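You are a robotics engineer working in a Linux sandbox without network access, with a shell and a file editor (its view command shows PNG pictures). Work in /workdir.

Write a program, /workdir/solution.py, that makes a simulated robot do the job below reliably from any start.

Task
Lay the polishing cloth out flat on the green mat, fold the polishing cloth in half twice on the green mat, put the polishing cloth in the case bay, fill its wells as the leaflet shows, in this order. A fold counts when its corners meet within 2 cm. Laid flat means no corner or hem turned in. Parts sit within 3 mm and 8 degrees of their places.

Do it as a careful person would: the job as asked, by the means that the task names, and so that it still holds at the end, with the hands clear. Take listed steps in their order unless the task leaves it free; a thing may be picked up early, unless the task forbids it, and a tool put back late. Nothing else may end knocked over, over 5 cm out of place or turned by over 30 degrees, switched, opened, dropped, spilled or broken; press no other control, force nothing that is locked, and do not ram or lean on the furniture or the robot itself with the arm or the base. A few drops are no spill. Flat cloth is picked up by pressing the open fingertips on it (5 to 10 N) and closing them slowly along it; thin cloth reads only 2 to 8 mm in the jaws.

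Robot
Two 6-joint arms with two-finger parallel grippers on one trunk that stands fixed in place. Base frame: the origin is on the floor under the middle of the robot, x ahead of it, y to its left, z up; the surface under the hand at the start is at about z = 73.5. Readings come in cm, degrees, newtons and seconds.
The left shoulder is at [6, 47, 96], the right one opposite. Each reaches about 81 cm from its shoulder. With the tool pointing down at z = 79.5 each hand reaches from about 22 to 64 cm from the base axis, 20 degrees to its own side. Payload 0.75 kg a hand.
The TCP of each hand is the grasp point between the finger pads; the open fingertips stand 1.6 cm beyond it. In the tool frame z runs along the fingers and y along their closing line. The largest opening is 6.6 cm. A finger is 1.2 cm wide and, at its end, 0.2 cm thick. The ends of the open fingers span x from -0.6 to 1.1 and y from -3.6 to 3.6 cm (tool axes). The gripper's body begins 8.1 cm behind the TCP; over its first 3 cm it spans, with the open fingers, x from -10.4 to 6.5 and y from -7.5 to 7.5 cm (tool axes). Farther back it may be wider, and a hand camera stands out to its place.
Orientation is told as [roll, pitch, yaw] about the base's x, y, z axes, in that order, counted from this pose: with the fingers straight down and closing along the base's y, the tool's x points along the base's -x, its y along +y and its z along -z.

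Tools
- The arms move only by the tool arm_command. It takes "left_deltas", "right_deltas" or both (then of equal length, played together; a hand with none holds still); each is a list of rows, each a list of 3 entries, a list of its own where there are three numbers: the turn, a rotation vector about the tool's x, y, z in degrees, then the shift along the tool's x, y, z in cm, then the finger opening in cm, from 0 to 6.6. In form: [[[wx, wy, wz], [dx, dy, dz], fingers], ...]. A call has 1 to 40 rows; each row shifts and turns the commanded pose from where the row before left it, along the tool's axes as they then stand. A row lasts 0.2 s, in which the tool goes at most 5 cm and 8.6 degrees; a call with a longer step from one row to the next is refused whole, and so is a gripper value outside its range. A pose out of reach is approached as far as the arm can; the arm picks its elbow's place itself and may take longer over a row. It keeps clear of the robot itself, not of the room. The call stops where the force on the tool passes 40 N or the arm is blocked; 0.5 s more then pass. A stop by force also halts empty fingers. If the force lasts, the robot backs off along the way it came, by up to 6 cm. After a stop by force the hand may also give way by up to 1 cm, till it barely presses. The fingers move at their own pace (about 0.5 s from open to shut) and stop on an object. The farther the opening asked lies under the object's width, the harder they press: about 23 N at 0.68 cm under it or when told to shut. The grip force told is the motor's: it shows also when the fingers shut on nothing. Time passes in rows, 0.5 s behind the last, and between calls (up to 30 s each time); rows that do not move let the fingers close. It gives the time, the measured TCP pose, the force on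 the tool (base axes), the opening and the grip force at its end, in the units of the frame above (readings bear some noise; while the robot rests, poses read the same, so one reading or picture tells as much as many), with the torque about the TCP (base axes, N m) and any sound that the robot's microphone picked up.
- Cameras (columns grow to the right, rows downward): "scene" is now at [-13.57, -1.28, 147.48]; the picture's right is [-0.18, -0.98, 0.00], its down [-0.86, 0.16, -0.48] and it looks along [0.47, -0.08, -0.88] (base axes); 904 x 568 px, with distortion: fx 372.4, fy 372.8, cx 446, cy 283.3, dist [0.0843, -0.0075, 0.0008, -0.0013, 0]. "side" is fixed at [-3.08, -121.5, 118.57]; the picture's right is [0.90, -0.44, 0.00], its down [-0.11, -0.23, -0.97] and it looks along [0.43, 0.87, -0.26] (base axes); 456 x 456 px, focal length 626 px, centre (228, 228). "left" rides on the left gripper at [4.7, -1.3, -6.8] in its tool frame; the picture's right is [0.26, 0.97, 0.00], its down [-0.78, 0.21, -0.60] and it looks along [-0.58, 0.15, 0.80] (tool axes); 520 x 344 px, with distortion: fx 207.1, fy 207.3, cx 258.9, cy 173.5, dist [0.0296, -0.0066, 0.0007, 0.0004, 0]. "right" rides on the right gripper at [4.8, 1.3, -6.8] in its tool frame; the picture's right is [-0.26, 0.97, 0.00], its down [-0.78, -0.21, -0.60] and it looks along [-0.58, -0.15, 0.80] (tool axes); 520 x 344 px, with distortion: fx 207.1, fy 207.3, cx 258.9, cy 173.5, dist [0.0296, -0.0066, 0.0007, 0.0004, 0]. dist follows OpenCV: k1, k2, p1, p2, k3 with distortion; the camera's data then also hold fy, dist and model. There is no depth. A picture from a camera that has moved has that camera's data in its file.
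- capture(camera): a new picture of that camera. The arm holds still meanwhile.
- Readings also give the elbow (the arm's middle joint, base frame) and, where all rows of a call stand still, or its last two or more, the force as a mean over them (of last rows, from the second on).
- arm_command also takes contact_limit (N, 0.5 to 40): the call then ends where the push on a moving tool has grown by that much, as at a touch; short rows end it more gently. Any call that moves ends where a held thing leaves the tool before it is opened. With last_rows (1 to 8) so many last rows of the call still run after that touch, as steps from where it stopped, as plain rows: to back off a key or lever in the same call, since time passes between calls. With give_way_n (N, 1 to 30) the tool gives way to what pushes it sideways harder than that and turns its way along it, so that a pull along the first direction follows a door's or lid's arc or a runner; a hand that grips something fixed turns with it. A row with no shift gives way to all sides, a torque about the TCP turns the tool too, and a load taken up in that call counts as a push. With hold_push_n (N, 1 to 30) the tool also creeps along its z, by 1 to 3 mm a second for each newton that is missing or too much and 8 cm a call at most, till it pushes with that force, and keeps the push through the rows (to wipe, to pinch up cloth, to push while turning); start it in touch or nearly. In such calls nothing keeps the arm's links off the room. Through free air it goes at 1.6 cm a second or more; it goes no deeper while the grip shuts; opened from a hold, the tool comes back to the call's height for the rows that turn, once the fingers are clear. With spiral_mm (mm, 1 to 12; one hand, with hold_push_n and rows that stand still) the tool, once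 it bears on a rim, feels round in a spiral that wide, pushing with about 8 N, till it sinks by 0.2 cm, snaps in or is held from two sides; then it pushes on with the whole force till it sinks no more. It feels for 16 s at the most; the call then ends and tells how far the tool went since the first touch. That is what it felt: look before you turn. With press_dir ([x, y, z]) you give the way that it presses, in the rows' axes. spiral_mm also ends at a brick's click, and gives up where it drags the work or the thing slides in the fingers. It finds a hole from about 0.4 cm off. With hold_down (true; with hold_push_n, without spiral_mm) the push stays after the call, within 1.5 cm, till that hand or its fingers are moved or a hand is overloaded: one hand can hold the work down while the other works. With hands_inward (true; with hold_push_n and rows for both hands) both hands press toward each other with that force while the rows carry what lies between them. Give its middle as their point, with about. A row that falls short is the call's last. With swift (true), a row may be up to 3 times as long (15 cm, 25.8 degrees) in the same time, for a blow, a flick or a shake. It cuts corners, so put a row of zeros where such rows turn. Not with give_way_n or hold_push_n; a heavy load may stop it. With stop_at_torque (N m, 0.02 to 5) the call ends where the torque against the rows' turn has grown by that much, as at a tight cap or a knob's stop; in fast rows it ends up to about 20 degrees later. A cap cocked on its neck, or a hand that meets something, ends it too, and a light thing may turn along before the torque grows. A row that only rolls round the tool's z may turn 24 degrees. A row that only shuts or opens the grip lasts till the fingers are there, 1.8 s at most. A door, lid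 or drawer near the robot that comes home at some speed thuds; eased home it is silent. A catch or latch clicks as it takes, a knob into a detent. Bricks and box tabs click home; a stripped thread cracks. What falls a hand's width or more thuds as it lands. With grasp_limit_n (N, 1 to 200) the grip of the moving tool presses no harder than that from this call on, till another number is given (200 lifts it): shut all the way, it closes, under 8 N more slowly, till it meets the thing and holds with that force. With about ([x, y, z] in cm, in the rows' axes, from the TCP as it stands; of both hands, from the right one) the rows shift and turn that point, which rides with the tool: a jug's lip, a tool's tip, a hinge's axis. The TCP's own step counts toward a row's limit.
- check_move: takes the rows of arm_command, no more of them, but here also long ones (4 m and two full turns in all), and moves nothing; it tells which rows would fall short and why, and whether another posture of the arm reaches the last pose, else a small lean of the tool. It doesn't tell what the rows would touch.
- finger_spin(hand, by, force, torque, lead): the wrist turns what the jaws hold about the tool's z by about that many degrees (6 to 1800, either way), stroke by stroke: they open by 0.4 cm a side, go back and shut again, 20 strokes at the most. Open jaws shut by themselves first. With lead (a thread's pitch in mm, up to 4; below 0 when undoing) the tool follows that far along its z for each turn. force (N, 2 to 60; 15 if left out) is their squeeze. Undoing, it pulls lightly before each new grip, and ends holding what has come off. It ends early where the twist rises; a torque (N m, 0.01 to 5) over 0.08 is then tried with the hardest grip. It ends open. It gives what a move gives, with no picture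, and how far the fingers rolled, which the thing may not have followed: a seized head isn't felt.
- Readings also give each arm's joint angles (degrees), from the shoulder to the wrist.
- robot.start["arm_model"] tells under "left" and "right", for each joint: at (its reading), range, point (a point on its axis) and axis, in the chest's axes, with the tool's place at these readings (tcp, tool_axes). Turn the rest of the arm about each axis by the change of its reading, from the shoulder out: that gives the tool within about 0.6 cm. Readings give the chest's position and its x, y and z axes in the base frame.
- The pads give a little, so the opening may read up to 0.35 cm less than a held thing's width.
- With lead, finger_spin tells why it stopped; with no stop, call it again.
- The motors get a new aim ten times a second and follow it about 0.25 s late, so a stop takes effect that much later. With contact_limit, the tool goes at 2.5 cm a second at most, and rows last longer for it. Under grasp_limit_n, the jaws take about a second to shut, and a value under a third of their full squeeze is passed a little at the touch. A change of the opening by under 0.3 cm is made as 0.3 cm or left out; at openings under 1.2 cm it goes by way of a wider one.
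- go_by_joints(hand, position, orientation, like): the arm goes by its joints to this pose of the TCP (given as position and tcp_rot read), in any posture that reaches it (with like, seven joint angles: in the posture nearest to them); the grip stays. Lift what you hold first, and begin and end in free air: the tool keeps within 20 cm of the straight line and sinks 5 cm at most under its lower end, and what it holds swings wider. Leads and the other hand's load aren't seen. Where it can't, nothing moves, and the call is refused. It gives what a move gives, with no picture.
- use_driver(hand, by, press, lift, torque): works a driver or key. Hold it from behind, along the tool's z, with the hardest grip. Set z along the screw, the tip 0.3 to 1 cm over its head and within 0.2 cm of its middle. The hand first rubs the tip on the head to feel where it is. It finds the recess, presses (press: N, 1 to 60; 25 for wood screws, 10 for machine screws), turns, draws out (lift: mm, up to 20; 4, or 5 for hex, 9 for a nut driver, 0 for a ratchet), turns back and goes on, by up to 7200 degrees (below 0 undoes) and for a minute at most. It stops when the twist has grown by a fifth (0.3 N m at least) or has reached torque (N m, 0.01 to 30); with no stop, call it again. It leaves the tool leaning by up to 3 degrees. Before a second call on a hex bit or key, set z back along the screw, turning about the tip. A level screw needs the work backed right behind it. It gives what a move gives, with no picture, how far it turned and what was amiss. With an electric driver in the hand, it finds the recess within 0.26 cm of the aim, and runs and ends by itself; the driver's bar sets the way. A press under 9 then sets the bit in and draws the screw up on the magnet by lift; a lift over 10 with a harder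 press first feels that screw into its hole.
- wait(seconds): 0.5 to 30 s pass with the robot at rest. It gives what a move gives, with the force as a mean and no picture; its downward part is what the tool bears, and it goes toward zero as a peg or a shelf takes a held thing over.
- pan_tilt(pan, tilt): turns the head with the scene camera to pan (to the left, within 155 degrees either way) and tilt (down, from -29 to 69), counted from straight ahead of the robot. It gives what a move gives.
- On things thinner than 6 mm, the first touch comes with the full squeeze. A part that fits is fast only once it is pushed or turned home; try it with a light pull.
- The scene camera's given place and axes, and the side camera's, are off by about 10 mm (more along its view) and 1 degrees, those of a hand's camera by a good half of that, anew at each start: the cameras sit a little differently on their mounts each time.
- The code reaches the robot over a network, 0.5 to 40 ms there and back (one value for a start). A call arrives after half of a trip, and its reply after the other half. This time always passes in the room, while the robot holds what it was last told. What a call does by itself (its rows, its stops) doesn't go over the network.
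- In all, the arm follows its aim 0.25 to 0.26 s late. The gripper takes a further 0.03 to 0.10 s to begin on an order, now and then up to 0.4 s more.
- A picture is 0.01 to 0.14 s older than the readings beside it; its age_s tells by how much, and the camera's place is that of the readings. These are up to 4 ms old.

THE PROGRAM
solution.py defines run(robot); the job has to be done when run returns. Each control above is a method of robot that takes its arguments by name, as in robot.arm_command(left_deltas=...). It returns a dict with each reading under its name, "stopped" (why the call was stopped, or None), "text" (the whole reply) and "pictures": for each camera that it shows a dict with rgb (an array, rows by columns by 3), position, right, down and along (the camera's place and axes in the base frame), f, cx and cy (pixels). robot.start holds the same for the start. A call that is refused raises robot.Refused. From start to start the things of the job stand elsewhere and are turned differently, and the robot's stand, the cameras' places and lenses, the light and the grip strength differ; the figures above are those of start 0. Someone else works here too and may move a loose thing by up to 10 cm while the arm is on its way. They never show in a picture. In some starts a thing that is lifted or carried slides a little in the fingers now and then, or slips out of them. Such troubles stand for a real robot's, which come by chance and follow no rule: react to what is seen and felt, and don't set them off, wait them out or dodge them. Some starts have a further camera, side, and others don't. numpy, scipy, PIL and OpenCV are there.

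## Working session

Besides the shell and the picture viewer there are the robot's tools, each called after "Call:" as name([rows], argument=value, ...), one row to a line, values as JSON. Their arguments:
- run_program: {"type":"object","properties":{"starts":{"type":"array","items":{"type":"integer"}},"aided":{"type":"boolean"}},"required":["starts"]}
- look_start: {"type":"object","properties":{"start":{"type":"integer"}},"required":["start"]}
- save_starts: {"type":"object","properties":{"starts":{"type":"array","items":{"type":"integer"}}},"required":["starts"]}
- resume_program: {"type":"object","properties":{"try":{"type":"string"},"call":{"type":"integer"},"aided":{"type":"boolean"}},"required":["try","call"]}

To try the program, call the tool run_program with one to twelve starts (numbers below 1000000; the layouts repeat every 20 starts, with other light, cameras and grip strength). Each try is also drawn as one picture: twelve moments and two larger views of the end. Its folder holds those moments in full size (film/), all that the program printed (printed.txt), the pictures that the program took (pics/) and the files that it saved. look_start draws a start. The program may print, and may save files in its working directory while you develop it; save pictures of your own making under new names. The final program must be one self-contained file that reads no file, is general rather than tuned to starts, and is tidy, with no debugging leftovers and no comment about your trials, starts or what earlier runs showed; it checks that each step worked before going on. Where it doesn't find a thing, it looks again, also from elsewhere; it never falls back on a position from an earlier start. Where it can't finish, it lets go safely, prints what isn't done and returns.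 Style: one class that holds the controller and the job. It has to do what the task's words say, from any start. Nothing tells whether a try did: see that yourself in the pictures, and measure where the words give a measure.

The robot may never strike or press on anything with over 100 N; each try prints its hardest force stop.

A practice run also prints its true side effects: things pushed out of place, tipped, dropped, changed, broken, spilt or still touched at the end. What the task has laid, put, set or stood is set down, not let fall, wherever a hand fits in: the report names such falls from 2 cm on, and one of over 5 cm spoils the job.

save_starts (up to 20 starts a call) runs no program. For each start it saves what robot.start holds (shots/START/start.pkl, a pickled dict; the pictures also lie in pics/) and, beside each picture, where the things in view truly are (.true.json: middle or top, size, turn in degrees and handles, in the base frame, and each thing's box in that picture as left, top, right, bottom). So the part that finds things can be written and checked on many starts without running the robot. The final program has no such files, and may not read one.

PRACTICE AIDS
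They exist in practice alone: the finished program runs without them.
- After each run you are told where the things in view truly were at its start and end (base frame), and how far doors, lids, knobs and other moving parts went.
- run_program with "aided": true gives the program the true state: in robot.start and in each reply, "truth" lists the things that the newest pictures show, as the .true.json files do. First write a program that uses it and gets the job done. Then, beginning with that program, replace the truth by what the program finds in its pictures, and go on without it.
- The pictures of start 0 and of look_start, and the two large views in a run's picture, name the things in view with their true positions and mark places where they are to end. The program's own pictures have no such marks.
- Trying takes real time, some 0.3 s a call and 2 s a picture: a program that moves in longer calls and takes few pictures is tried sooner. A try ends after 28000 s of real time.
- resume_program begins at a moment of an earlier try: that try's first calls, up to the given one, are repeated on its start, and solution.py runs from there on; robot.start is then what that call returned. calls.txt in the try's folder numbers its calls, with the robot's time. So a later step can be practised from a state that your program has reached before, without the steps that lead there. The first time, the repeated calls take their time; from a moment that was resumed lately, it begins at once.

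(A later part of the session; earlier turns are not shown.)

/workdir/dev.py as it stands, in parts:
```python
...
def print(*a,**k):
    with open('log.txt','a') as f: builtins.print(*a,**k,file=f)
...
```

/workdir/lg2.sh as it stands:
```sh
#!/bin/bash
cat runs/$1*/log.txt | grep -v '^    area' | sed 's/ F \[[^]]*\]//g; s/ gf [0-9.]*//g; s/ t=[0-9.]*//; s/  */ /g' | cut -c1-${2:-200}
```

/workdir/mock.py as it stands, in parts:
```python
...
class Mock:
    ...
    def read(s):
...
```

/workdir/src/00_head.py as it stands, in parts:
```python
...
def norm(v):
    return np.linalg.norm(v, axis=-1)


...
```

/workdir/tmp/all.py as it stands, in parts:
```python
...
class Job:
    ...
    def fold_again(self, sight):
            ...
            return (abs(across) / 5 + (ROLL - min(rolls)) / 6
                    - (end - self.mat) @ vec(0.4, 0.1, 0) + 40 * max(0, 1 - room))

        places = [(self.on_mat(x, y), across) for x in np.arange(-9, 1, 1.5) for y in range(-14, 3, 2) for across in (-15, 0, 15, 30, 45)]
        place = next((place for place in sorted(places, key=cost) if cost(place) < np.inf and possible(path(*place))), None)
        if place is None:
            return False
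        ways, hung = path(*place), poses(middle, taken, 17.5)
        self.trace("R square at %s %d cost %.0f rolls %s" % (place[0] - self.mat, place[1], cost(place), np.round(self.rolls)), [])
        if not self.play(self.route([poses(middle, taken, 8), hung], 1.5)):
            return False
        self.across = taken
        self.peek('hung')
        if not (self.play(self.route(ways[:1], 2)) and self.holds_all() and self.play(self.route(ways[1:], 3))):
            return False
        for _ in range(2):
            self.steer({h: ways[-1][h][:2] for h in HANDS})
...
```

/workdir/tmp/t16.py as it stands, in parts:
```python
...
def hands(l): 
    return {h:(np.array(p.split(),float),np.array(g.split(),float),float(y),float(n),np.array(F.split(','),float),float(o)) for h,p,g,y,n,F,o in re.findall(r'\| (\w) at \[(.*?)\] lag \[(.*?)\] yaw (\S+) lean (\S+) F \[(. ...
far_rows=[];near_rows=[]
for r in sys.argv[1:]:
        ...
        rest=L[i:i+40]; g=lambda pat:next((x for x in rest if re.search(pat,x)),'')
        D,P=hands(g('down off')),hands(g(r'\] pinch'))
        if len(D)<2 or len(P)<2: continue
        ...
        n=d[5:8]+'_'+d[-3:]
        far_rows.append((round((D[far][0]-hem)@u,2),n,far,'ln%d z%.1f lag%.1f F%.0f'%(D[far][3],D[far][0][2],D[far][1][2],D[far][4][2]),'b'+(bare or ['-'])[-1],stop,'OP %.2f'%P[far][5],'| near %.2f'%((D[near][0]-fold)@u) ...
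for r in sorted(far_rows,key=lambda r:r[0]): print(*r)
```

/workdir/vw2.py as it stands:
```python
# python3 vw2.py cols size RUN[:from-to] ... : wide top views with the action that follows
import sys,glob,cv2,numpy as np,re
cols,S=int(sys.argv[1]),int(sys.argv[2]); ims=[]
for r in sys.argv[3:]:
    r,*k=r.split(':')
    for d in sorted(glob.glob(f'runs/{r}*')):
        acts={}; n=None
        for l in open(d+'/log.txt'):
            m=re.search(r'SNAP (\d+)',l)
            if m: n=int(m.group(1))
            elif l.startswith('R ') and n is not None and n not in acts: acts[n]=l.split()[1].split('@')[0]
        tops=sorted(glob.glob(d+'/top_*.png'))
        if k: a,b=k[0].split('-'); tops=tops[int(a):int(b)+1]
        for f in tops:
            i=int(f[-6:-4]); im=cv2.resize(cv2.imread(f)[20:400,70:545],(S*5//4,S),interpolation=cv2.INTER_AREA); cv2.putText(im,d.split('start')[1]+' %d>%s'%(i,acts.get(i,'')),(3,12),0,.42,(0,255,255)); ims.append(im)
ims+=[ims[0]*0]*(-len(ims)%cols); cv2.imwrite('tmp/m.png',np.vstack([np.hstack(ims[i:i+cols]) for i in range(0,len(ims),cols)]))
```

```bash
cd /workdir; cat > tmp/t17.py <<'E'
import sys,glob,re
rows=[]
for r in sys.argv[1:]:
  for d in sorted(glob.glob(f'runs/{r}_*')):
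    try: L=[l for l in open(d+'/log.txt') if l.startswith('R ')]
    except: continue
    for i,l in enumerate(L):
        if l.startswith('R square along') and L[i-1].startswith('R fold_again'):
            sp=float(l.split('SPREAD')[1].split()[0]); bay=L[i+1:i+6]; b=[x.split('SPREAD')[1].strip() for x in bay if x.startswith('R bay')]
            rows.append((sp,d[5:8]+'_start'+d[-3:]+':'+l.split('#')[1].strip(),re.sub(r' t=.*','',L[i-1][18:].strip()),l[9:].split('z')[0],b[:1]))
for r in sorted(rows): 
    if r[0]<6: print(*r)
E
python3 tmp/t17.py 097 098 099 100 101 102 103 104 105 106 | sed 's/  */ /g; s/along//'
```

```text
0.81 106_start580:5 a223 [15.3 15.4] w3.1  [ 0.2 -0.2 0.1 -0. ] out [ 0.4 -0. -0.1 -0.2] ['2.07']
0.88 102_start500:6 a228 [15.4 15.5]  [ 0.1 -0.4 0.1 0.2] out [ 0.5 -0.2 -0.2 -0.2] ['2.39']
0.98 105_start560:5 a232 [15.3 16.1] w1.7  [ 0.2 -0.4 -0.2 0.4] out [ 0.4 -0.1 0.1 -0.4] ['0.86']
1.14 103_start522:6 a231 [15.4 15.6]  [ 0.2 -0.2 0.3 -0.4] out [ 0.3 -0.1 -0.4 0.2] []
1.16 099_start427:1 square? True a224 [15.4 15.6]  [-0.1 0.3 0.1 -0.3] out [ 0.4 -0.2 -0.4 0.2] []
1.22 106_start588:6 a231 [15.3 16.1] w1.3  [ 0.2 -0.4 -0.2 0.5] out [ 0.4 0.1 0.1 -0.7] ['0.68']
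1.24 102_start503:6 a215 [15.2 15.2]  [-0.1 -0.4 0.3 0.2] out [ 0.2 -0.2 -0.2 0.1] []
1.24 106_start590:6 a218 [15.1 15.1] w1.3  [ 0.3 -0.5 0.5 -0.4] out [ 0. -0.2 -0.2 0.3] ['0.98']
1.26 104_start552:5 a233 [15.4 15.8] w1.0  [ 0.3 -0.1 -0. -0.2] out [ 0.2 -0.3 -0.4 0.4] ['0.95']
1.27 102_start512:5 a239 [15.7 16. ]  [ 0.5 -0.2 -0.1 -0.2] out [ 0.3 -0.6 -0.3 0.6] ['1.27']
1.39 105_start562:5 a234 [15.4 15.9] w0.9  [ 0.1 -0.2 0.3 -0.2] out [ 0.5 -0.3 -0.6 0.4] ['1.04']
1.5 103_start530:5 a233 [15.8 15.9]  [ 0.5 -0.5 -0. -0. ] out [ 0.3 -0.4 -0.7 0.7] []
1.53 103_start522:5 a230 [15.5 15.8]  [ 0. -0. 0.4 -0.4] out [ 0.8 -0.6 -0.6 0.4] []
1.54 102_start514:7 a225 [15.2 15.6]  [-0. -0. 0.6 -0.6] out [ 0.2 -0.4 -0.4 0.5] ['1.36']
1.62 106_start599:5 a228 [15.3 15.6] w1.2  [ 0.3 -0.3 0.4 -0.3] out [ 0.5 -0.3 -0.8 0.6] ['1.07']
1.66 103_start524:5 a225 [15.4 15.5]  [ 0.3 -0.3 0.2 -0.2] out [ 0.5 -0.3 -0.8 0.6] ['1.18']
1.69 104_start542:5 a231 [15.5 15.8] w1.2  [ 0.5 -0.5 -0.1 0. ] out [ 0.6 -0.3 -0.9 0.6] ['0.96']
1.71 105_start570:5 a234 [15.5 15.9] w1.4  [ 0. -0. 0.6 -0.6] out [ 0.5 -0.1 -0.6 0.3] ['3.06']
1.81 104_start540:5 a227 [15.4 15.4] w1.4  [ 0.2 -0.5 0.5 -0.2] out [ 0.5 -0.1 -0.9 0.6] ['1.30']
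2.27 103_start530:6 a232 [15.5 15.8]  [-0.2 -0.5 0.2 0.5] out [ 0.8 0.4 0.1 -1.3] ['10.37']
2.28 103_start520:5 a234 [15.2 16.3]  [ 0.9 0. 0.3 -1.2] out [ 0.1 -0.4 -0.3 0.6] []
2.28 104_start544:5 a229 [15.8 16.7] w3.5  [ 0.9 -0.6 -0.1 -0.2] out [ 0.7 -0.3 -1.3 0.8] ['1.81']
2.34 103_start520:6 a227 [15.2 16.3]  [ 0.2 -0.2 -0.1 0.1] out [ 0.1 -0.2 1.1 -0.9] ['4.15']
2.36 103_start537:7 a220 [15.1 15.4]  [-0.8 0.6 1.3 -1. ] out [ 0.6 0.1 -0.5 -0.2] ['4.90']
2.63 105_start571:7 a232 [15.6 16.3] w1.7  [ 0.3 -0.1 -0.9 0.7] out [ 0.3 -0.3 1. -1. ] ['3.47']
3.03 104_start546:6 a228 [15.2 16.1] w2.7  [-1.8 -0.1 1.2 0.7] out [ 0. 0.6 0. -0.7] ['5.69']
3.13 106_start582:5 a232 [15.9 16.6] w2.2  [ 0.7 -0.1 -0.1 -0.5] out [ 0.9 -0.3 -1.8 1.2] ['2.52']
3.17 106_start591:7 a221 [15.2 16. ] w1.4  [ 0.6 0.2 -1.8 0.9] out [ 0.3 -0.4 0.9 -0.8] ['3.62']
3.26 102_start510:18 a240 [16.1 17.4]  [ 2. -1.2 -0.9 0.1] out [ 0.3 -0.4 -0.6 0.8] []
3.32 105_start575:7 a227 [15.2 16.7] w2.6  [ 2.1 -0.3 -0.7 -1.1] out [ 0.1 -0.6 -0.8 1.3] ['3.49']
3.49 106_start592:7 a241 [16.1 16.8] w1.9  [ 0.9 -1.5 -0.6 1. ] out [-0.6 1.7 -0.5 -0.7] ['3.47']
3.57 103_start520:7 a236 [15.9 16.5]  [ 0.3 -0.4 -0.4 0.5] out [-0.1 -0. 1.7 -1.6] ['4.15']
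3.78 103_start528:5 a239 [16.4 16.4]  [ 1.7 -0.6 -1.3 0.1] out [ 0.9 -1. -1.4 1.4] ['3.87']
3.8 101_start427:1 square? True a212 [15. 15.5]  [ 2.2 0.4 -1.6 -1. ] out [ 0.6 -1. 0.6 -0.1] []
4.26 103_start522:8 a235 [16. 16.3]  [ 0.6 0.3 -1.6 0.7] out [ 0.5 -0.3 1.7 -1.8] ['3.96']
4.3 103_start522:7 a235 [15.7 16.4]  [-0.2 -0.5 -0.2 0.9] out [ 1.3 0.9 0.7 -2.8] ['3.96']
4.54 104_start548:7 a241 [16. 16.9] w1.8  [ 1.4 -1.8 -0.7 1.2] out [-0.9 1.8 0.8 -1.6] ['5.22']
5.05 103_start526:6 a229 [15.9 16.2]  [ 2.7 0.7 -1.2 -2. ] out [ 0.9 -0.5 -2.3 1.9] ['4.63']
5.35 102_start507:5 a206 [14.9 15.2]  [ 1.5 0.3 -3.2 1.4] out [ 0.1 -0.1 1.3 -1.3] []
```

```bash
cd /workdir; for n in 581 583 593 594; do echo "== $n"; grep -h "^R \|flat?" runs/106_start$n/log.txt | grep -v "R part" | sed 's/^\[[0-9]*\] flat? /\n   /; s/ t=.*//; s/^R //' | tr '\n' ' ' | sed 's/   */\n /g; s/hems/h/g; s/angles/an/g' | tr '\n' ' ' | sed 's/  */ /g; s/area/\n a/g' | cut -c1-150; echo; done; python3 vw2.py 10 160 106_start581:0-9 106_start583:0-9 106_start593:0-9 106_start594:0-9
```

```text
== 581
 
 a 275 h [22.9 15.8 22.8 17.4] an [ 90. 113. 82. 90.] blunt [4. 0.4 0.1 4. ] over 17.7 draw 
 a 369 h [32.9 19.5 31.6 19.3] an [90. 95. 43. 90.] blunt [4. 0.2 1.1 4. ] over 1.6 A@98/28.7 
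 a 826 h [28. 29.3 29.6 29.9] an [ 84. 103. 82. 59.] blunt [0.5 0.7 0.7 0.1] over 7.4 spread 
 a 857 h [29. 30. 28.1 29.3] an [ 84. 111. 89. 89.] blunt [0.4 0.4 0.4 0.2] over 7.4 pull 
 a 873 h [30.1 30.6 28.9 29.5] an [79. 88. 96. 85.] blunt [0.6 0.7 0.2 0.3] over 6.9 pull 
 a 873 h [30.1 30.6 28.8 29.5] an [79. 89. 97. 85.] blunt [0.6 0.6 0.2 0.3] over 6.9 pull 
 a 871 h [30.2 30.1 28.7 29.4] an [ 80. 88. 101. 82.] blunt [0.6 0.3 0.2 0.4] over 1.6 B@242/28.7 timeout 

== 583
 
 a 214 h [22.1 13.6 22.2 15.6] an [90. 95. 72. 90.] blunt [4. 0.6 0.5 4. ] over 11.0 draw 
 a 314 h [34.7 13.6 34.9 16. ] an [90. 88. 20. 90.] blunt [4. 0.2 2. 4. ] over 4.2 A@96/30.7 
 a 801 h [29.2 30.6 29.3 30.1] an [76. 98. 95. 90.] blunt [0.6 0.3 0.3 4. ] over -0.3 B@155/28.1 
 a 801 h [29. 29.4 28.7 27.6] an [ 90. 87. 99. 109.] blunt [4. 0.2 0.1 0.2] over 3.4 B@211/27.3 
 a 794 h [28. 27.9 27.3 27. ] an [ 75. 120. 68. 108.] blunt [1.1 0.1 0.2 0.5] over 3.4 A@264/28.2 timeout 

== 593
 
 a 237 h [20. 15.7 18.5 17.4] an [ 90. 112. 84. 90.] blunt [4. 0.2 0.3 4. ] over 15.8 draw 
 a 335 h [27.9 17.1 28.1 19.5] an [94. 93. 90. 37.] blunt [0.3 0.3 4. 0.8] over 1.7 A@96/27.6 
 a 785 h [28.3 29.1 29.7 28.2] an [83. 92. 94. 11.] blunt [0.5 0.2 0.3 1. ] over 0.9 spread 
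 a 784 h [28.3 29.1 29.8 28.3] an [84. 93. 95. 14.] blunt [0.5 0.3 0.3 1. ] over 0.9 pull 
 a 834 h [29. 30.1 29.9 28.4] an [83. 89. 95. 40.] blunt [0.6 0.3 0.3 1.1] over -1.1 B@175/27.9 
 a 798 h [28.6 27.7 27.5 28.4] an [ 69. 106. 98. 81.] blunt [0.9 0. 0.1 0.3] over 2.7 spread 
 a 812 h [29.7 28.3 27.7 28.9] an [ 72. 102. 97. 90.] blunt [0.7 0.1 0.1 0.2] over 2.6 pull 
 a 854 h [29.2 29.3 29.7 29.3] an [85. 93. 92. 86.] blunt [0.4 0.1 0.2 0.4] over -0.6 pull timeout 

== 594
 
 a 232 h [23.4 13.4 22.4 15.8] an [90. 97. 82. 90.] blunt [4. 0.4 0.4 4. ] over 17.3 draw 
 a 320 h [33.9 15.8 34. 17.1] an [90. 86. 23. 90.] blunt [4. 0.3 3.7 4. ] over 3.9 A@90/27.1 
 a 811 h [26.5 29.2 29.3 30. ] an [38. 89. 98. 71.] blunt [1.6 0.3 0.1 0. ] over 2.5 spread 
 a 860 h [28.6 30.1 28.8 29.9] an [ 83. 87. 102. 77.] blunt [0.3 0.3 0.2 0.7] over 1.6 pull 
 a 862 h [27.8 30. 28.9 30.4] an [106. 90. 102. 70.] blunt [0.1 0.3 0.2 0.7] over 1.4 B@203/28.4 
 a 855 h [29.1 30.1 28.4 27.8] an [101. 90. 119. 82.] blunt [0.4 0.1 0.1 0.6] over 3.3 pull 
 a 869 h [29. 28.9 29.7 30.3] an [73. 93. 87. 87.] blunt [0.9 0.2 0.4 0.5] over -1.0 spread 
 a 869 h [29.1 28.7 29.7 30.3] an [74. 93. 87. 87.] blunt [0.9 0.2 0.4 0.5] over -1.0 pull timeout 
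```

View /workdir/tmp/m.png

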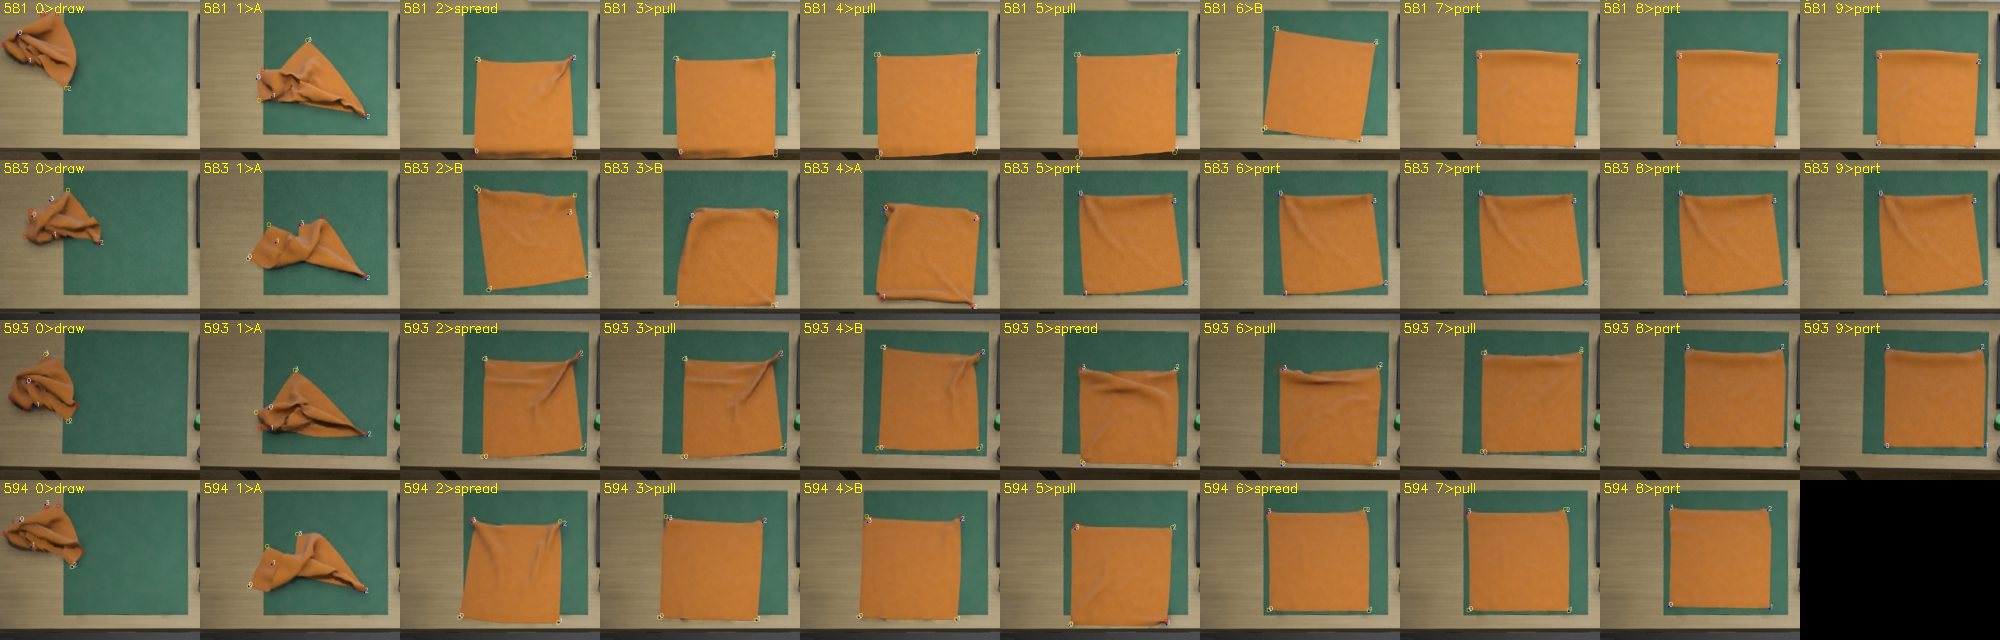

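```bash
cd /workdir; f() { awk -v a="SNAP $2 " -v b="SNAP $3 " 'index($0,a){p=1} index($0,b){exit} p' runs/106_start$1/log.txt | grep -v "SNAP\|flat?" | sed 's/yaw -\?[0-9]* //g; s/ gf [0-9.]*//g; s/t=[0-9.]*//; s/array//g; s/ op [0-9.]*//g; s/  */ /g' | cut -c1-330; }; f 581 3 6; echo; f 593 2 4; echo; f 594 3 4
```

```text
 area 857 sides 29.8 30.1 over 7.4 | [ 4.7 -14.2] y142 a89 b0.2 r22,19 d0.1 | [-24.6 -14.8] y51 a89 b0.4 r8,29 d0.2 | [ 4.3 14.8] y-142 a84 b0.4 r28,9 d0.5 | [-25.7 13.3] y-34 a111 b0.4 r29,5 d1.4
R pull
[101] strokes [(([ 2.8, 13.9]), ([ 4.1, 14.2])), (([ 3. , -13.1]), ([ 3.7, -14.2]))] 
[113] miss [([-0.15, 0.09]), ([-0.44, -0.73])] 
[114] miss [([-0.17, 0.1 ]), ([ 0.07, -0.19])] 
[121] slid 1.2,11/1.4,16 0.9,15/1.5,10 0.8,15/1.4,5 0.7,13/1.2,5 0.7,13/1.1,6 0.4,10/1.0,9 0.2,12 | l at [ 4.2 13.9 0.3] lag [ 0.4 3.2 -0.7] lean 1 F [1.9, -8.6, 9.8] | r at [ 3.8 -14.2 0.2] lag [ 2.4 -4.1 -2.1] lean 36 F [-12.2, -2.0, 11.3]
 area 873 sides 30.0 30.8 over 6.9 | [ 5.7 -15.4] y136 a85 b0.3 r32,32 d0.2 | [-23.8 -14.6] y47 a96 b0.2 r32,30 d0.3 | [-25.3 14.2] y-46 a88 b0.7 r29,32 d0.9 | [ 5.3 14.7] y-136 a79 b0.6 r32,15 d1.1
R pull
 area 873 sides 30.0 30.7 over 6.9 | [ 5.7 -15.4] y136 a85 b0.3 r32,32 d0.2 | [-23.8 -14.5] y46 a97 b0.2 r31,30 d0.4 | [-25.3 14.2] y-46 a89 b0.6 r29,32 d0.9 | [ 5.3 14.7] y-136 a79 b0.6 r32,15 d1.1
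R pull
[132] strokes [(([ 4. , 13.6]), ([11.5, 14. ])), (([ -8.7, -15.2]), ([ -2.4, -14.3]))] 
[141] miss [([0.27, 0.09]), ([ 0.03, -0.09])] 
[146] slid 7.7,17/6.4,15 5.3,15/5.3,14 2.7,12/3.8,13 1.0,12/1.1,11 0.3,11/0.4,5 | l at [11.5 14.2 0.4] lag [ 0.6 3.3 -0.9] lean 9 F [-14.0, -2.6, 9.2] | r at [ -2.3 -14.6 0.1] lag [ 2.7 -2.6 -1. ] lean 24 F [-17.6, -10.1, 10.6]

 area 785 sides 29.7 30.3 over 0.9 | [-19.1 12.7] y-45 a92 b0.2 r25,30 d0.2 | [-16.6 -17. ] y52 a94 b0.3 r32,30 d0.3 | [10. 12.2] y-136 a83 b0.5 r32,26 d0.6 | [ 11.6 -16. ] y135 a11 b1.0 r4,5 d5.6
R spread
 area 784 sides 29.7 30.3 over 0.9 | [-19.1 12.7] y-46 a93 b0.3 r23,30 d0.2 | [-16.6 -17. ] y52 a95 b0.3 r32,30 d0.3 | [10. 12.2] y-137 a84 b0.5 r32,26 d0.7 | [ 11.6 -16. ] y135 a14 b1.0 r5,5 d5.4
R pull
[80] strokes [(([ 9.1, 11.3]), ([12.7, 12. ])), (([ 5.8, -14. ]), ([ 6.3, -16.3]))] 
[89] miss [([-0.24, 0.18]), ([-0.13, 0.16])] 
[94] slid 3.5,12/2.2,10 2.2,14/2.2,2 1.8,12/1.5,2 1.5,4 1.1,6 | l at [12.6 12.1 0.4] lag [ 0.4 3.1 -1.2] lean 17 F [-7.3, -2.9, 9.0] | r at [ 6.3 -16.4 0.3] lag [ 2.2 -3.5 -1. ] lean 31 F [-13.7, -2.6, 5.5]

 area 860 sides 30.0 30.2 over 1.6 | [-19.4 19.7] y-49 a87 b0.3 r30,32 d0.1 | [10.7 17.7] y-145 a83 b0.3 r31,9 d0.2 | [-20. -9.1] y40 a102 b0.2 r16,30 d0.6 | [ 9.8 -11. ] y142 a77 b0.7 r6,30 d1.4
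R pull
[95] strokes [(([ 8.9, 16.4]), ([ 9.6, 16.6])), (([ 5.1, -10. ]), ([ 6.2, -11.8]))] 
[106] miss [([-0.27, 0.12]), ([-0.24, -0.68])] 
[107] miss [([-0.27, 0.13]), ([ 0.34, -0.12])] 
[121] slid 0.5,12/2.4,14 0.5,14/2.4,10 0.4,17/2.4,4 0.4,15/2.0,4 0.4,16/1.4,8 0.4,16/0.7,9 0.4,15 0.4,16 0.4,15 0.4,16 0.3,17 0.3,17 0.3,15 0.2,16 | l at [ 9.6 16.4 0.1] lag [ 0.8 4.3 -1. ] lean 1 F [-5.8, -8.7, 15.2] | r at [ 6.7 -12.2 0.3] lag [ 3.3 -4.3 -1.7] lean 41 F [-9.6, 2.2, 10.1]
```

```bash
cd /workdir; cat > tmp/t18.py <<'E'
import sys,glob,re,numpy as np
np.set_printoptions(precision=1,suppress=True)
exec(open('tmp/t16.py').read().split('far_rows')[0])
for r in sys.argv[1:]:
  for d in sorted(glob.glob(f'runs/{r}_*')):
    L=open(d+'/log.txt').read().split('\n')
    for i,l in enumerate(L):
        if not l.startswith('R bay'): continue
        j=max(k for k in range(i) if L[k].startswith('R square along')); seg=L[j:i]
        if any('R fold_again' in x for x in seg[1:]): continue
        at=[x for x in L[:j] if 'R square at' in x][-1].split('R square at')[1].split(' t=')[0]
        D=[hands(x)['r'] for x in seg if 'down off' in x]; P=[hands(x)['r'][5] for x in seg if '] pinch' in x]; off=[re.search(r'\[([^\[]*?)\]\)',x).group(1) for x in seg if 'down off' in x]
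        if not D: continue
        print(d[5:8]+'_'+d[-3:],re.sub(r'.*?\] ','',at,1).replace('cost','c'),'|','off',off[-1].replace(' ',''),'ln%d lag%.1f F%.0f'%(D[-1][3],D[-1][1][2],D[-1][4][2]),P,L[j].split('SPREAD')[1].split()[0],'->',l.split('SPREAD')[1],l.split('[')[1].split(']')[0],'z',l.split('[')[2].split(']')[0])
E
python3 tmp/t18.py 102 103 104 105 106 | sed 's/  */ /g'; python3 sq.py 6 13 106_start580:5,6 102_start500:6,7 105_start570:5,6 106_start588:6,7 106_start599:5,6 106_start591:7,8
```

```text
102_500 0 c 14 rolls [-6. 18.] | off 0.3,0.45,0.24 ln19 lag-1.5 F14 [0.0, 0.0, 0.3] 0.88 -> 2.39 4.3 6.4 z 0.5 0.3 0.1 0.5
102_500 0 c 14 rolls [-6. 18.] | off 0.3,0.45,0.24 ln19 lag-1.5 F14 [0.0, 0.0, 0.3] 0.88 -> 2.39 4.3 6.4 z 0.5 0.3 0.1 0.5
102_514 15 c 10 rolls [12. 12.] | off 0.06,0.26,0.38 ln33 lag-1.7 F13 [0.32] 1.54 -> 1.36 3.6 7.8 z 0.5 0.3 0.1 0.5
102_514 15 c 10 rolls [12. 12.] | off 0.06,0.26,0.38 ln33 lag-1.7 F13 [0.32] 1.54 -> 1.31 3.6 7.9 z 0.5 0.3 0.1 0.6
103_522 30 c 9 rolls [15. 21.] | off 0.05,0.09,0.16 ln40 lag-1.8 F16 [0.29] 4.26 -> 3.96 2.3 6.7 z 0.3 0.2 0.1 1.1
104_540 15 c 13 rolls [-3. 18.] | off -0.03,-0.01,0.34 ln31 lag-2.0 F16 [0.39] 1.81 -> 1.30 4. 6.7 z 0.7 0.4 0.1 0.9
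104_542 30 c 9 rolls [15. 27.] | off -0.09,0.01,0.37 ln42 lag-2.2 F15 [0.31] 1.69 -> 0.96 3.9 7.3 z 0.5 0.3 0.1 0.9
104_544 0 c 13 rolls [-6. 18.] | off 0.36,0.42,0.19 ln11 lag-1.8 F16 [0.16] 2.28 -> 1.81 4.7 8.2 z 0.4 0.2 0.1 0.6
104_546 0 c 11 rolls [ 6. 21.] | off -0.06,0.12,0.17 ln7 lag-1.3 F19 [0.0, 0.0, 0.19] 3.03 -> 5.69 4.9 7.2 z 0.2 0.9 0.5 0.1
104_548 0 c 12 rolls [ 0. 18.] | off 0.1,0.34,0.11 ln2 lag-1.6 F16 [0.0, 0.0, 0.2] 4.54 -> 5.22 8.4 6.3 z 2. 0.3 0.1 1.4
104_550 15 c 10 rolls [ 9. 18.] | off 0.12,0.29,0.15 ln10 lag-2.3 F17 [0.21] 14.28 -> 13.52 -0.2 9. z 0.3 2.4 0.7 0.1
104_552 15 c 13 rolls [-3. 21.] | off 0.19,0.48,-0.05 ln32 lag-2.4 F15 [0.36] 1.26 -> 0.95 5. 6.9 z 0.4 0.3 0.1 1. 
104_553 30 c 13 rolls [ 0. 27.] | off -0.06,0.05,0.1 ln34 lag-3.1 F17 [0.18] 17.74 -> 16.60 1. 9.3 z 1.8 2.7 0.4 0.6
105_560 15 c 14 rolls [-6. 18.] | off 0.13,-0.07,0.11 ln29 lag-1.9 F16 [0.33] 0.98 -> 0.86 4.9 6.1 z 0.4 0.3 0.1 0.6
105_562 15 c 9 rolls [15. 21.] | off 0.16,-0.06,0.35 ln34 lag-2.2 F16 [0.34] 1.39 -> 1.04 4. 6.7 z 0.5 0.3 0.1 0.9
105_570 45 c 10 rolls [12. 33.] | off -0.11,0.15,0.61 ln45 lag-2.7 F17 [0.19] 1.71 -> 3.06 5.5 6.9 z 0.5 0.3 0.1 0.8
105_571 30 c 14 rolls [-6. 30.] | off 0.18,0.01,0.4 ln42 lag-2.8 F17 [0.29] 2.63 -> 3.47 3.5 7.4 z 0.5 0.3 0.2 0.4
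105_575 15 c 14 rolls [-6. 3.] | off -0.15,0.09,0.53 ln38 lag-3.0 F20 [0.25] 3.32 -> 3.49 3.8 7.1 z 0.2 0.1 0.1 0.6
106_580 0 c 11 rolls [-12. 18.] | off 0.13,0.04,0.24 ln15 lag-2.3 F19 [0.2] 0.81 -> 2.07 7.2 5.9 z 0.4 0.3 0.1 0.9
106_582 0 c 10 rolls [-9. 21.] | off 0.37,0.39,0.15 ln15 lag-1.9 F18 [0.0, 0.2] 3.13 -> 2.52 6.1 6.8 z 0.2 0.1 0.1 1.2
106_588 0 c 9 rolls [-6. 18.] | off 0.26,0.47,0.19 ln11 lag-2.2 F18 [0.38] 1.22 -> 0.68 7.5 5.7 z 0.5 0.3 0.1 0.6
106_590 0 c 10 rolls [-12. -9.] | off 0.26,0.56,0.17 ln9 lag-2.4 F20 [0.34] 1.24 -> 0.98 6.3 6. z 0.7 0.4 0.1 0.7
106_591 15 c 13 rolls [-9. 21.] | off -0.04,0.01,0.2 ln33 lag-2.5 F16 [0.34] 3.17 -> 3.62 5.9 6.4 z 0.4 0.2 0.1 0.4
106_592 0 c 12 rolls [-12. 21.] | off 0.17,0.35,0.1 ln12 lag-2.1 F17 [0.2] 3.49 -> 3.47 6.5 6.6 z 0.3 0.3 0.1 0.4
106_599 0 c 10 rolls [-9. 21.] | off 0.1,-0.02,0.17 ln17 lag-1.9 F17 [0.36] 1.62 -> 1.07 6.1 6.7 z 0.4 0.3 0.1 0.6/workdir/tmp/t18.py:14: DeprecationWarning: 'count' is passed as positional argument
  print(d[5:8]+'_'+d[-3:],re.sub(r'.*?\] ','',at,1).replace('cost','c'),'|','off',off[-1].replace(' ',''),'ln%d lag%.1f F%.0f'%(D[-1][3],D[-1][1][2],D[-1][4][2]),P,L[j].split('SPREAD')[1].split()[0],'->',l.split('SPREAD')[1],l.split('[')[1].split(']')[0],'z',l.split('[')[2].split(']')[0])
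```

View /workdir/tmp/m.png

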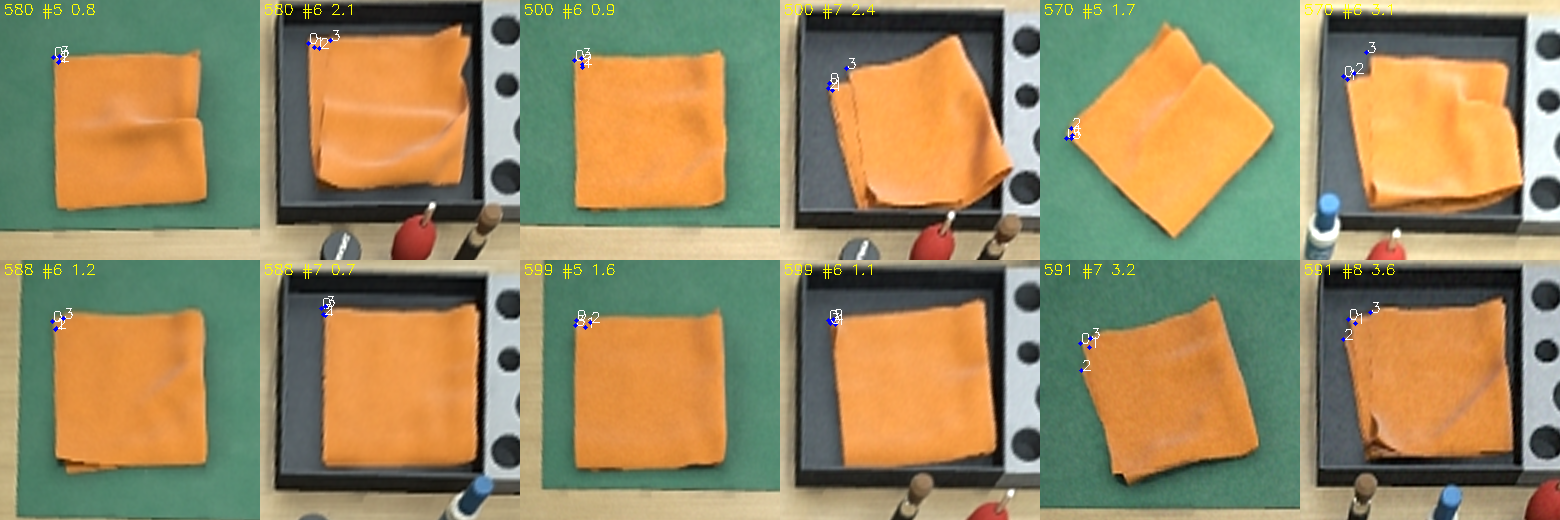

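```bash
cd /workdir; ls -d src_* | tr '\n' ' '; for d in runs/09[0-9]_* runs/10[0-6]_*; do b=${d:5:3}; [ "$b" = "$last" ] && continue; last=$b; done; grep -n "rotation @ at_height\|draw_taut" src_*/50_fold.py | cut -c1-190 | tail -20; python3 - <<'E'
import glob,re,numpy as np
exec(open('/workdir/tmp/t16.py').read().split('far_rows')[0])
for d in sorted(glob.glob('/workdir/runs/10[456]_*')):
    L=open(d+'/log.txt').read().split('\n')
    for i,l in enumerate(L):
        if l.startswith('R fold_again True'):
            la=[x for x in L[i-12:i] if '] laid' in x][-1]; j=max(k for k in range(i) if ' width ' in L[k]); dn=[x for x in L[j:i] if 'down off' in x][0]
            g=lambda H:np.linalg.norm((H['l'][0]-H['r'][0])[:2])
            print(d[-3:],'down %.1f laid %.1f diff %.1f'%(g(hands(dn)),g(hands(la)),g(hands(la))-g(hands(dn))),l[18:42],L[i+1].split('SPREAD')[-1][:5],'z',hands(la)['l'][0][2],hands(la)['r'][0][2])
E
```

```text
src_079 src_086 src_090 src_093 src_095 src_096 src_102 src_103 src_104 src_105 src_106 src_079/50_fold.py:118:        span = self.draw_taut(lambda span: path(end, span)[0], span, span + 6, 1.9)
src_086/50_fold.py:115:        span = self.draw_taut(lambda span: path(end, span)[0], span, span + 6, 1.9)
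src_090/50_fold.py:128:        span = self.draw_taut(lambda span: path(end, span)[0], span, span + 6, 1.9)
src_093/50_fold.py:125:        span = self.draw_taut(lambda span: path(end, span)[0], span, span + 6, 1.9)
src_093/50_fold.py:181:                arm = rotation @ at_height(point - middle, 0)
src_095/50_fold.py:126:        span = self.draw_taut(lambda span: path(end, span)[0], span, span + 6, 1.9)
src_095/50_fold.py:181:                arm = rotation @ at_height(point - middle, 0)
src_096/50_fold.py:126:        span = self.draw_taut(lambda span: path(end, span)[0], span, span + 6, 1.9)
src_096/50_fold.py:181:                arm = rotation @ at_height(point - middle, 0)
src_102/50_fold.py:122:        span = self.draw_taut(lambda span: path(end, span)[0], span, span + 6, 1.9)
src_102/50_fold.py:175:                point = at_height(centre, MAT_Z + z) + rotation @ at_height(point - middle, 0)
src_103/50_fold.py:128:        span = self.draw_taut(lambda span: path(end, span)[0], span, span + 6, 1.9)
src_103/50_fold.py:198:                point = at_height(centre, MAT_Z + z) + rotation @ at_height(point - middle, 0)
src_104/50_fold.py:136:        span = self.draw_taut(lambda span: path(end, span)[0], span, span + 6, 1.9)
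src_104/50_fold.py:214:                point = at_height(centre, MAT_Z + z) + rotation @ at_height(point - middle, 0)
src_105/50_fold.py:138:        span = self.draw_taut(lambda span: path(end, span)[0], span, span + 6, 1.9)
src_105/50_fold.py:207:                point = at_height(centre, MAT_Z + z) + rotation @ at_height(point - middle, 0)
src_106/50_fold.py:136:        span = self.draw_taut(lambda span: path(end, span)[0], span, span + 6, 1.9)
src_106/50_fold.py:206:                point = at_height(centre, MAT_Z + z) + rotation @ at_height(point - middle, 0)
540 down 13.8 laid 13.7 diff -0.1 a227 [15.4 15.4] w1.4 t=  1.81 z 1.1 1.2
542 down 13.4 laid 13.8 diff 0.4 a231 [15.5 15.8] w1.2 t=  1.69 z 1.2 1.2
544 down 13.4 laid 13.3 diff -0.1 a229 [15.8 16.7] w3.5 t=  2.28 z 0.5 1.1
546 down 13.5 laid 13.1 diff -0.4 a228 [15.2 16.1] w2.7 t=  3.03 z 0.7 1.1
548 down 13.6 laid 13.6 diff -0.0 a241 [16.  16.9] w1.8 t=  4.54 z 1.3 1.2
550 down 13.7 laid 13.2 diff -0.5 a274 [16.1 22.9] w10.4 t  14.2 z 1.2 1.3
552 down 13.7 laid 13.6 diff -0.1 a233 [15.4 15.8] w1.0 t=  1.26 z 1.4 1.3
553 down 13.7 laid 13.9 diff 0.2 a257 [17.3 20. ] w7.6 t=  17.7 z 1.3 1.2
560 down 13.9 laid 13.7 diff -0.2 a232 [15.3 16.1] w1.7 t=  0.98 z 0.9 1.2
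562 down 14.3 laid 14.4 diff 0.1 a234 [15.4 15.9] w0.9 t=  1.39 z 0.6 1.2
570 down 14.2 laid 14.4 diff 0.2 a234 [15.5 15.9] w1.4 t=  1.71 z 0.9 1.0
571 down 14.2 laid 13.9 diff -0.3 a232 [15.6 16.3] w1.7 t=  2.63 z 1.3 1.2
575 down 14.4 laid 14.0 diff -0.4 a227 [15.2 16.7] w2.6 t=  3.32 z 1.1 1.3
580 down 13.8 laid 13.9 diff 0.1 a223 [15.3 15.4] w3.1 t=  0.81 z 1.1 1.3
582 down 14.0 laid 12.7 diff -1.3 a232 [15.9 16.6] w2.2 t=  3.13 z 0.9 1.4
588 down 14.2 laid 14.0 diff -0.2 a231 [15.3 16.1] w1.3 t=  1.22 z 1.1 1.2
590 down 13.9 laid 13.8 diff -0.1 a218 [15.1 15.1] w1.3 t=  1.24 z 1.2 1.5
591 down 14.0 laid 13.9 diff -0.1 a221 [15.2 16. ] w1.4 t=  3.17 z 1.3 1.3
592 down 13.2 laid 13.1 diff -0.1 a241 [16.1 16.8] w1.9 t=  3.49 z 1.5 1.2
599 down 13.8 laid 13.6 diff -0.2 a228 [15.3 15.6] w1.2 t=  1.62 z 1.2 1.3
```

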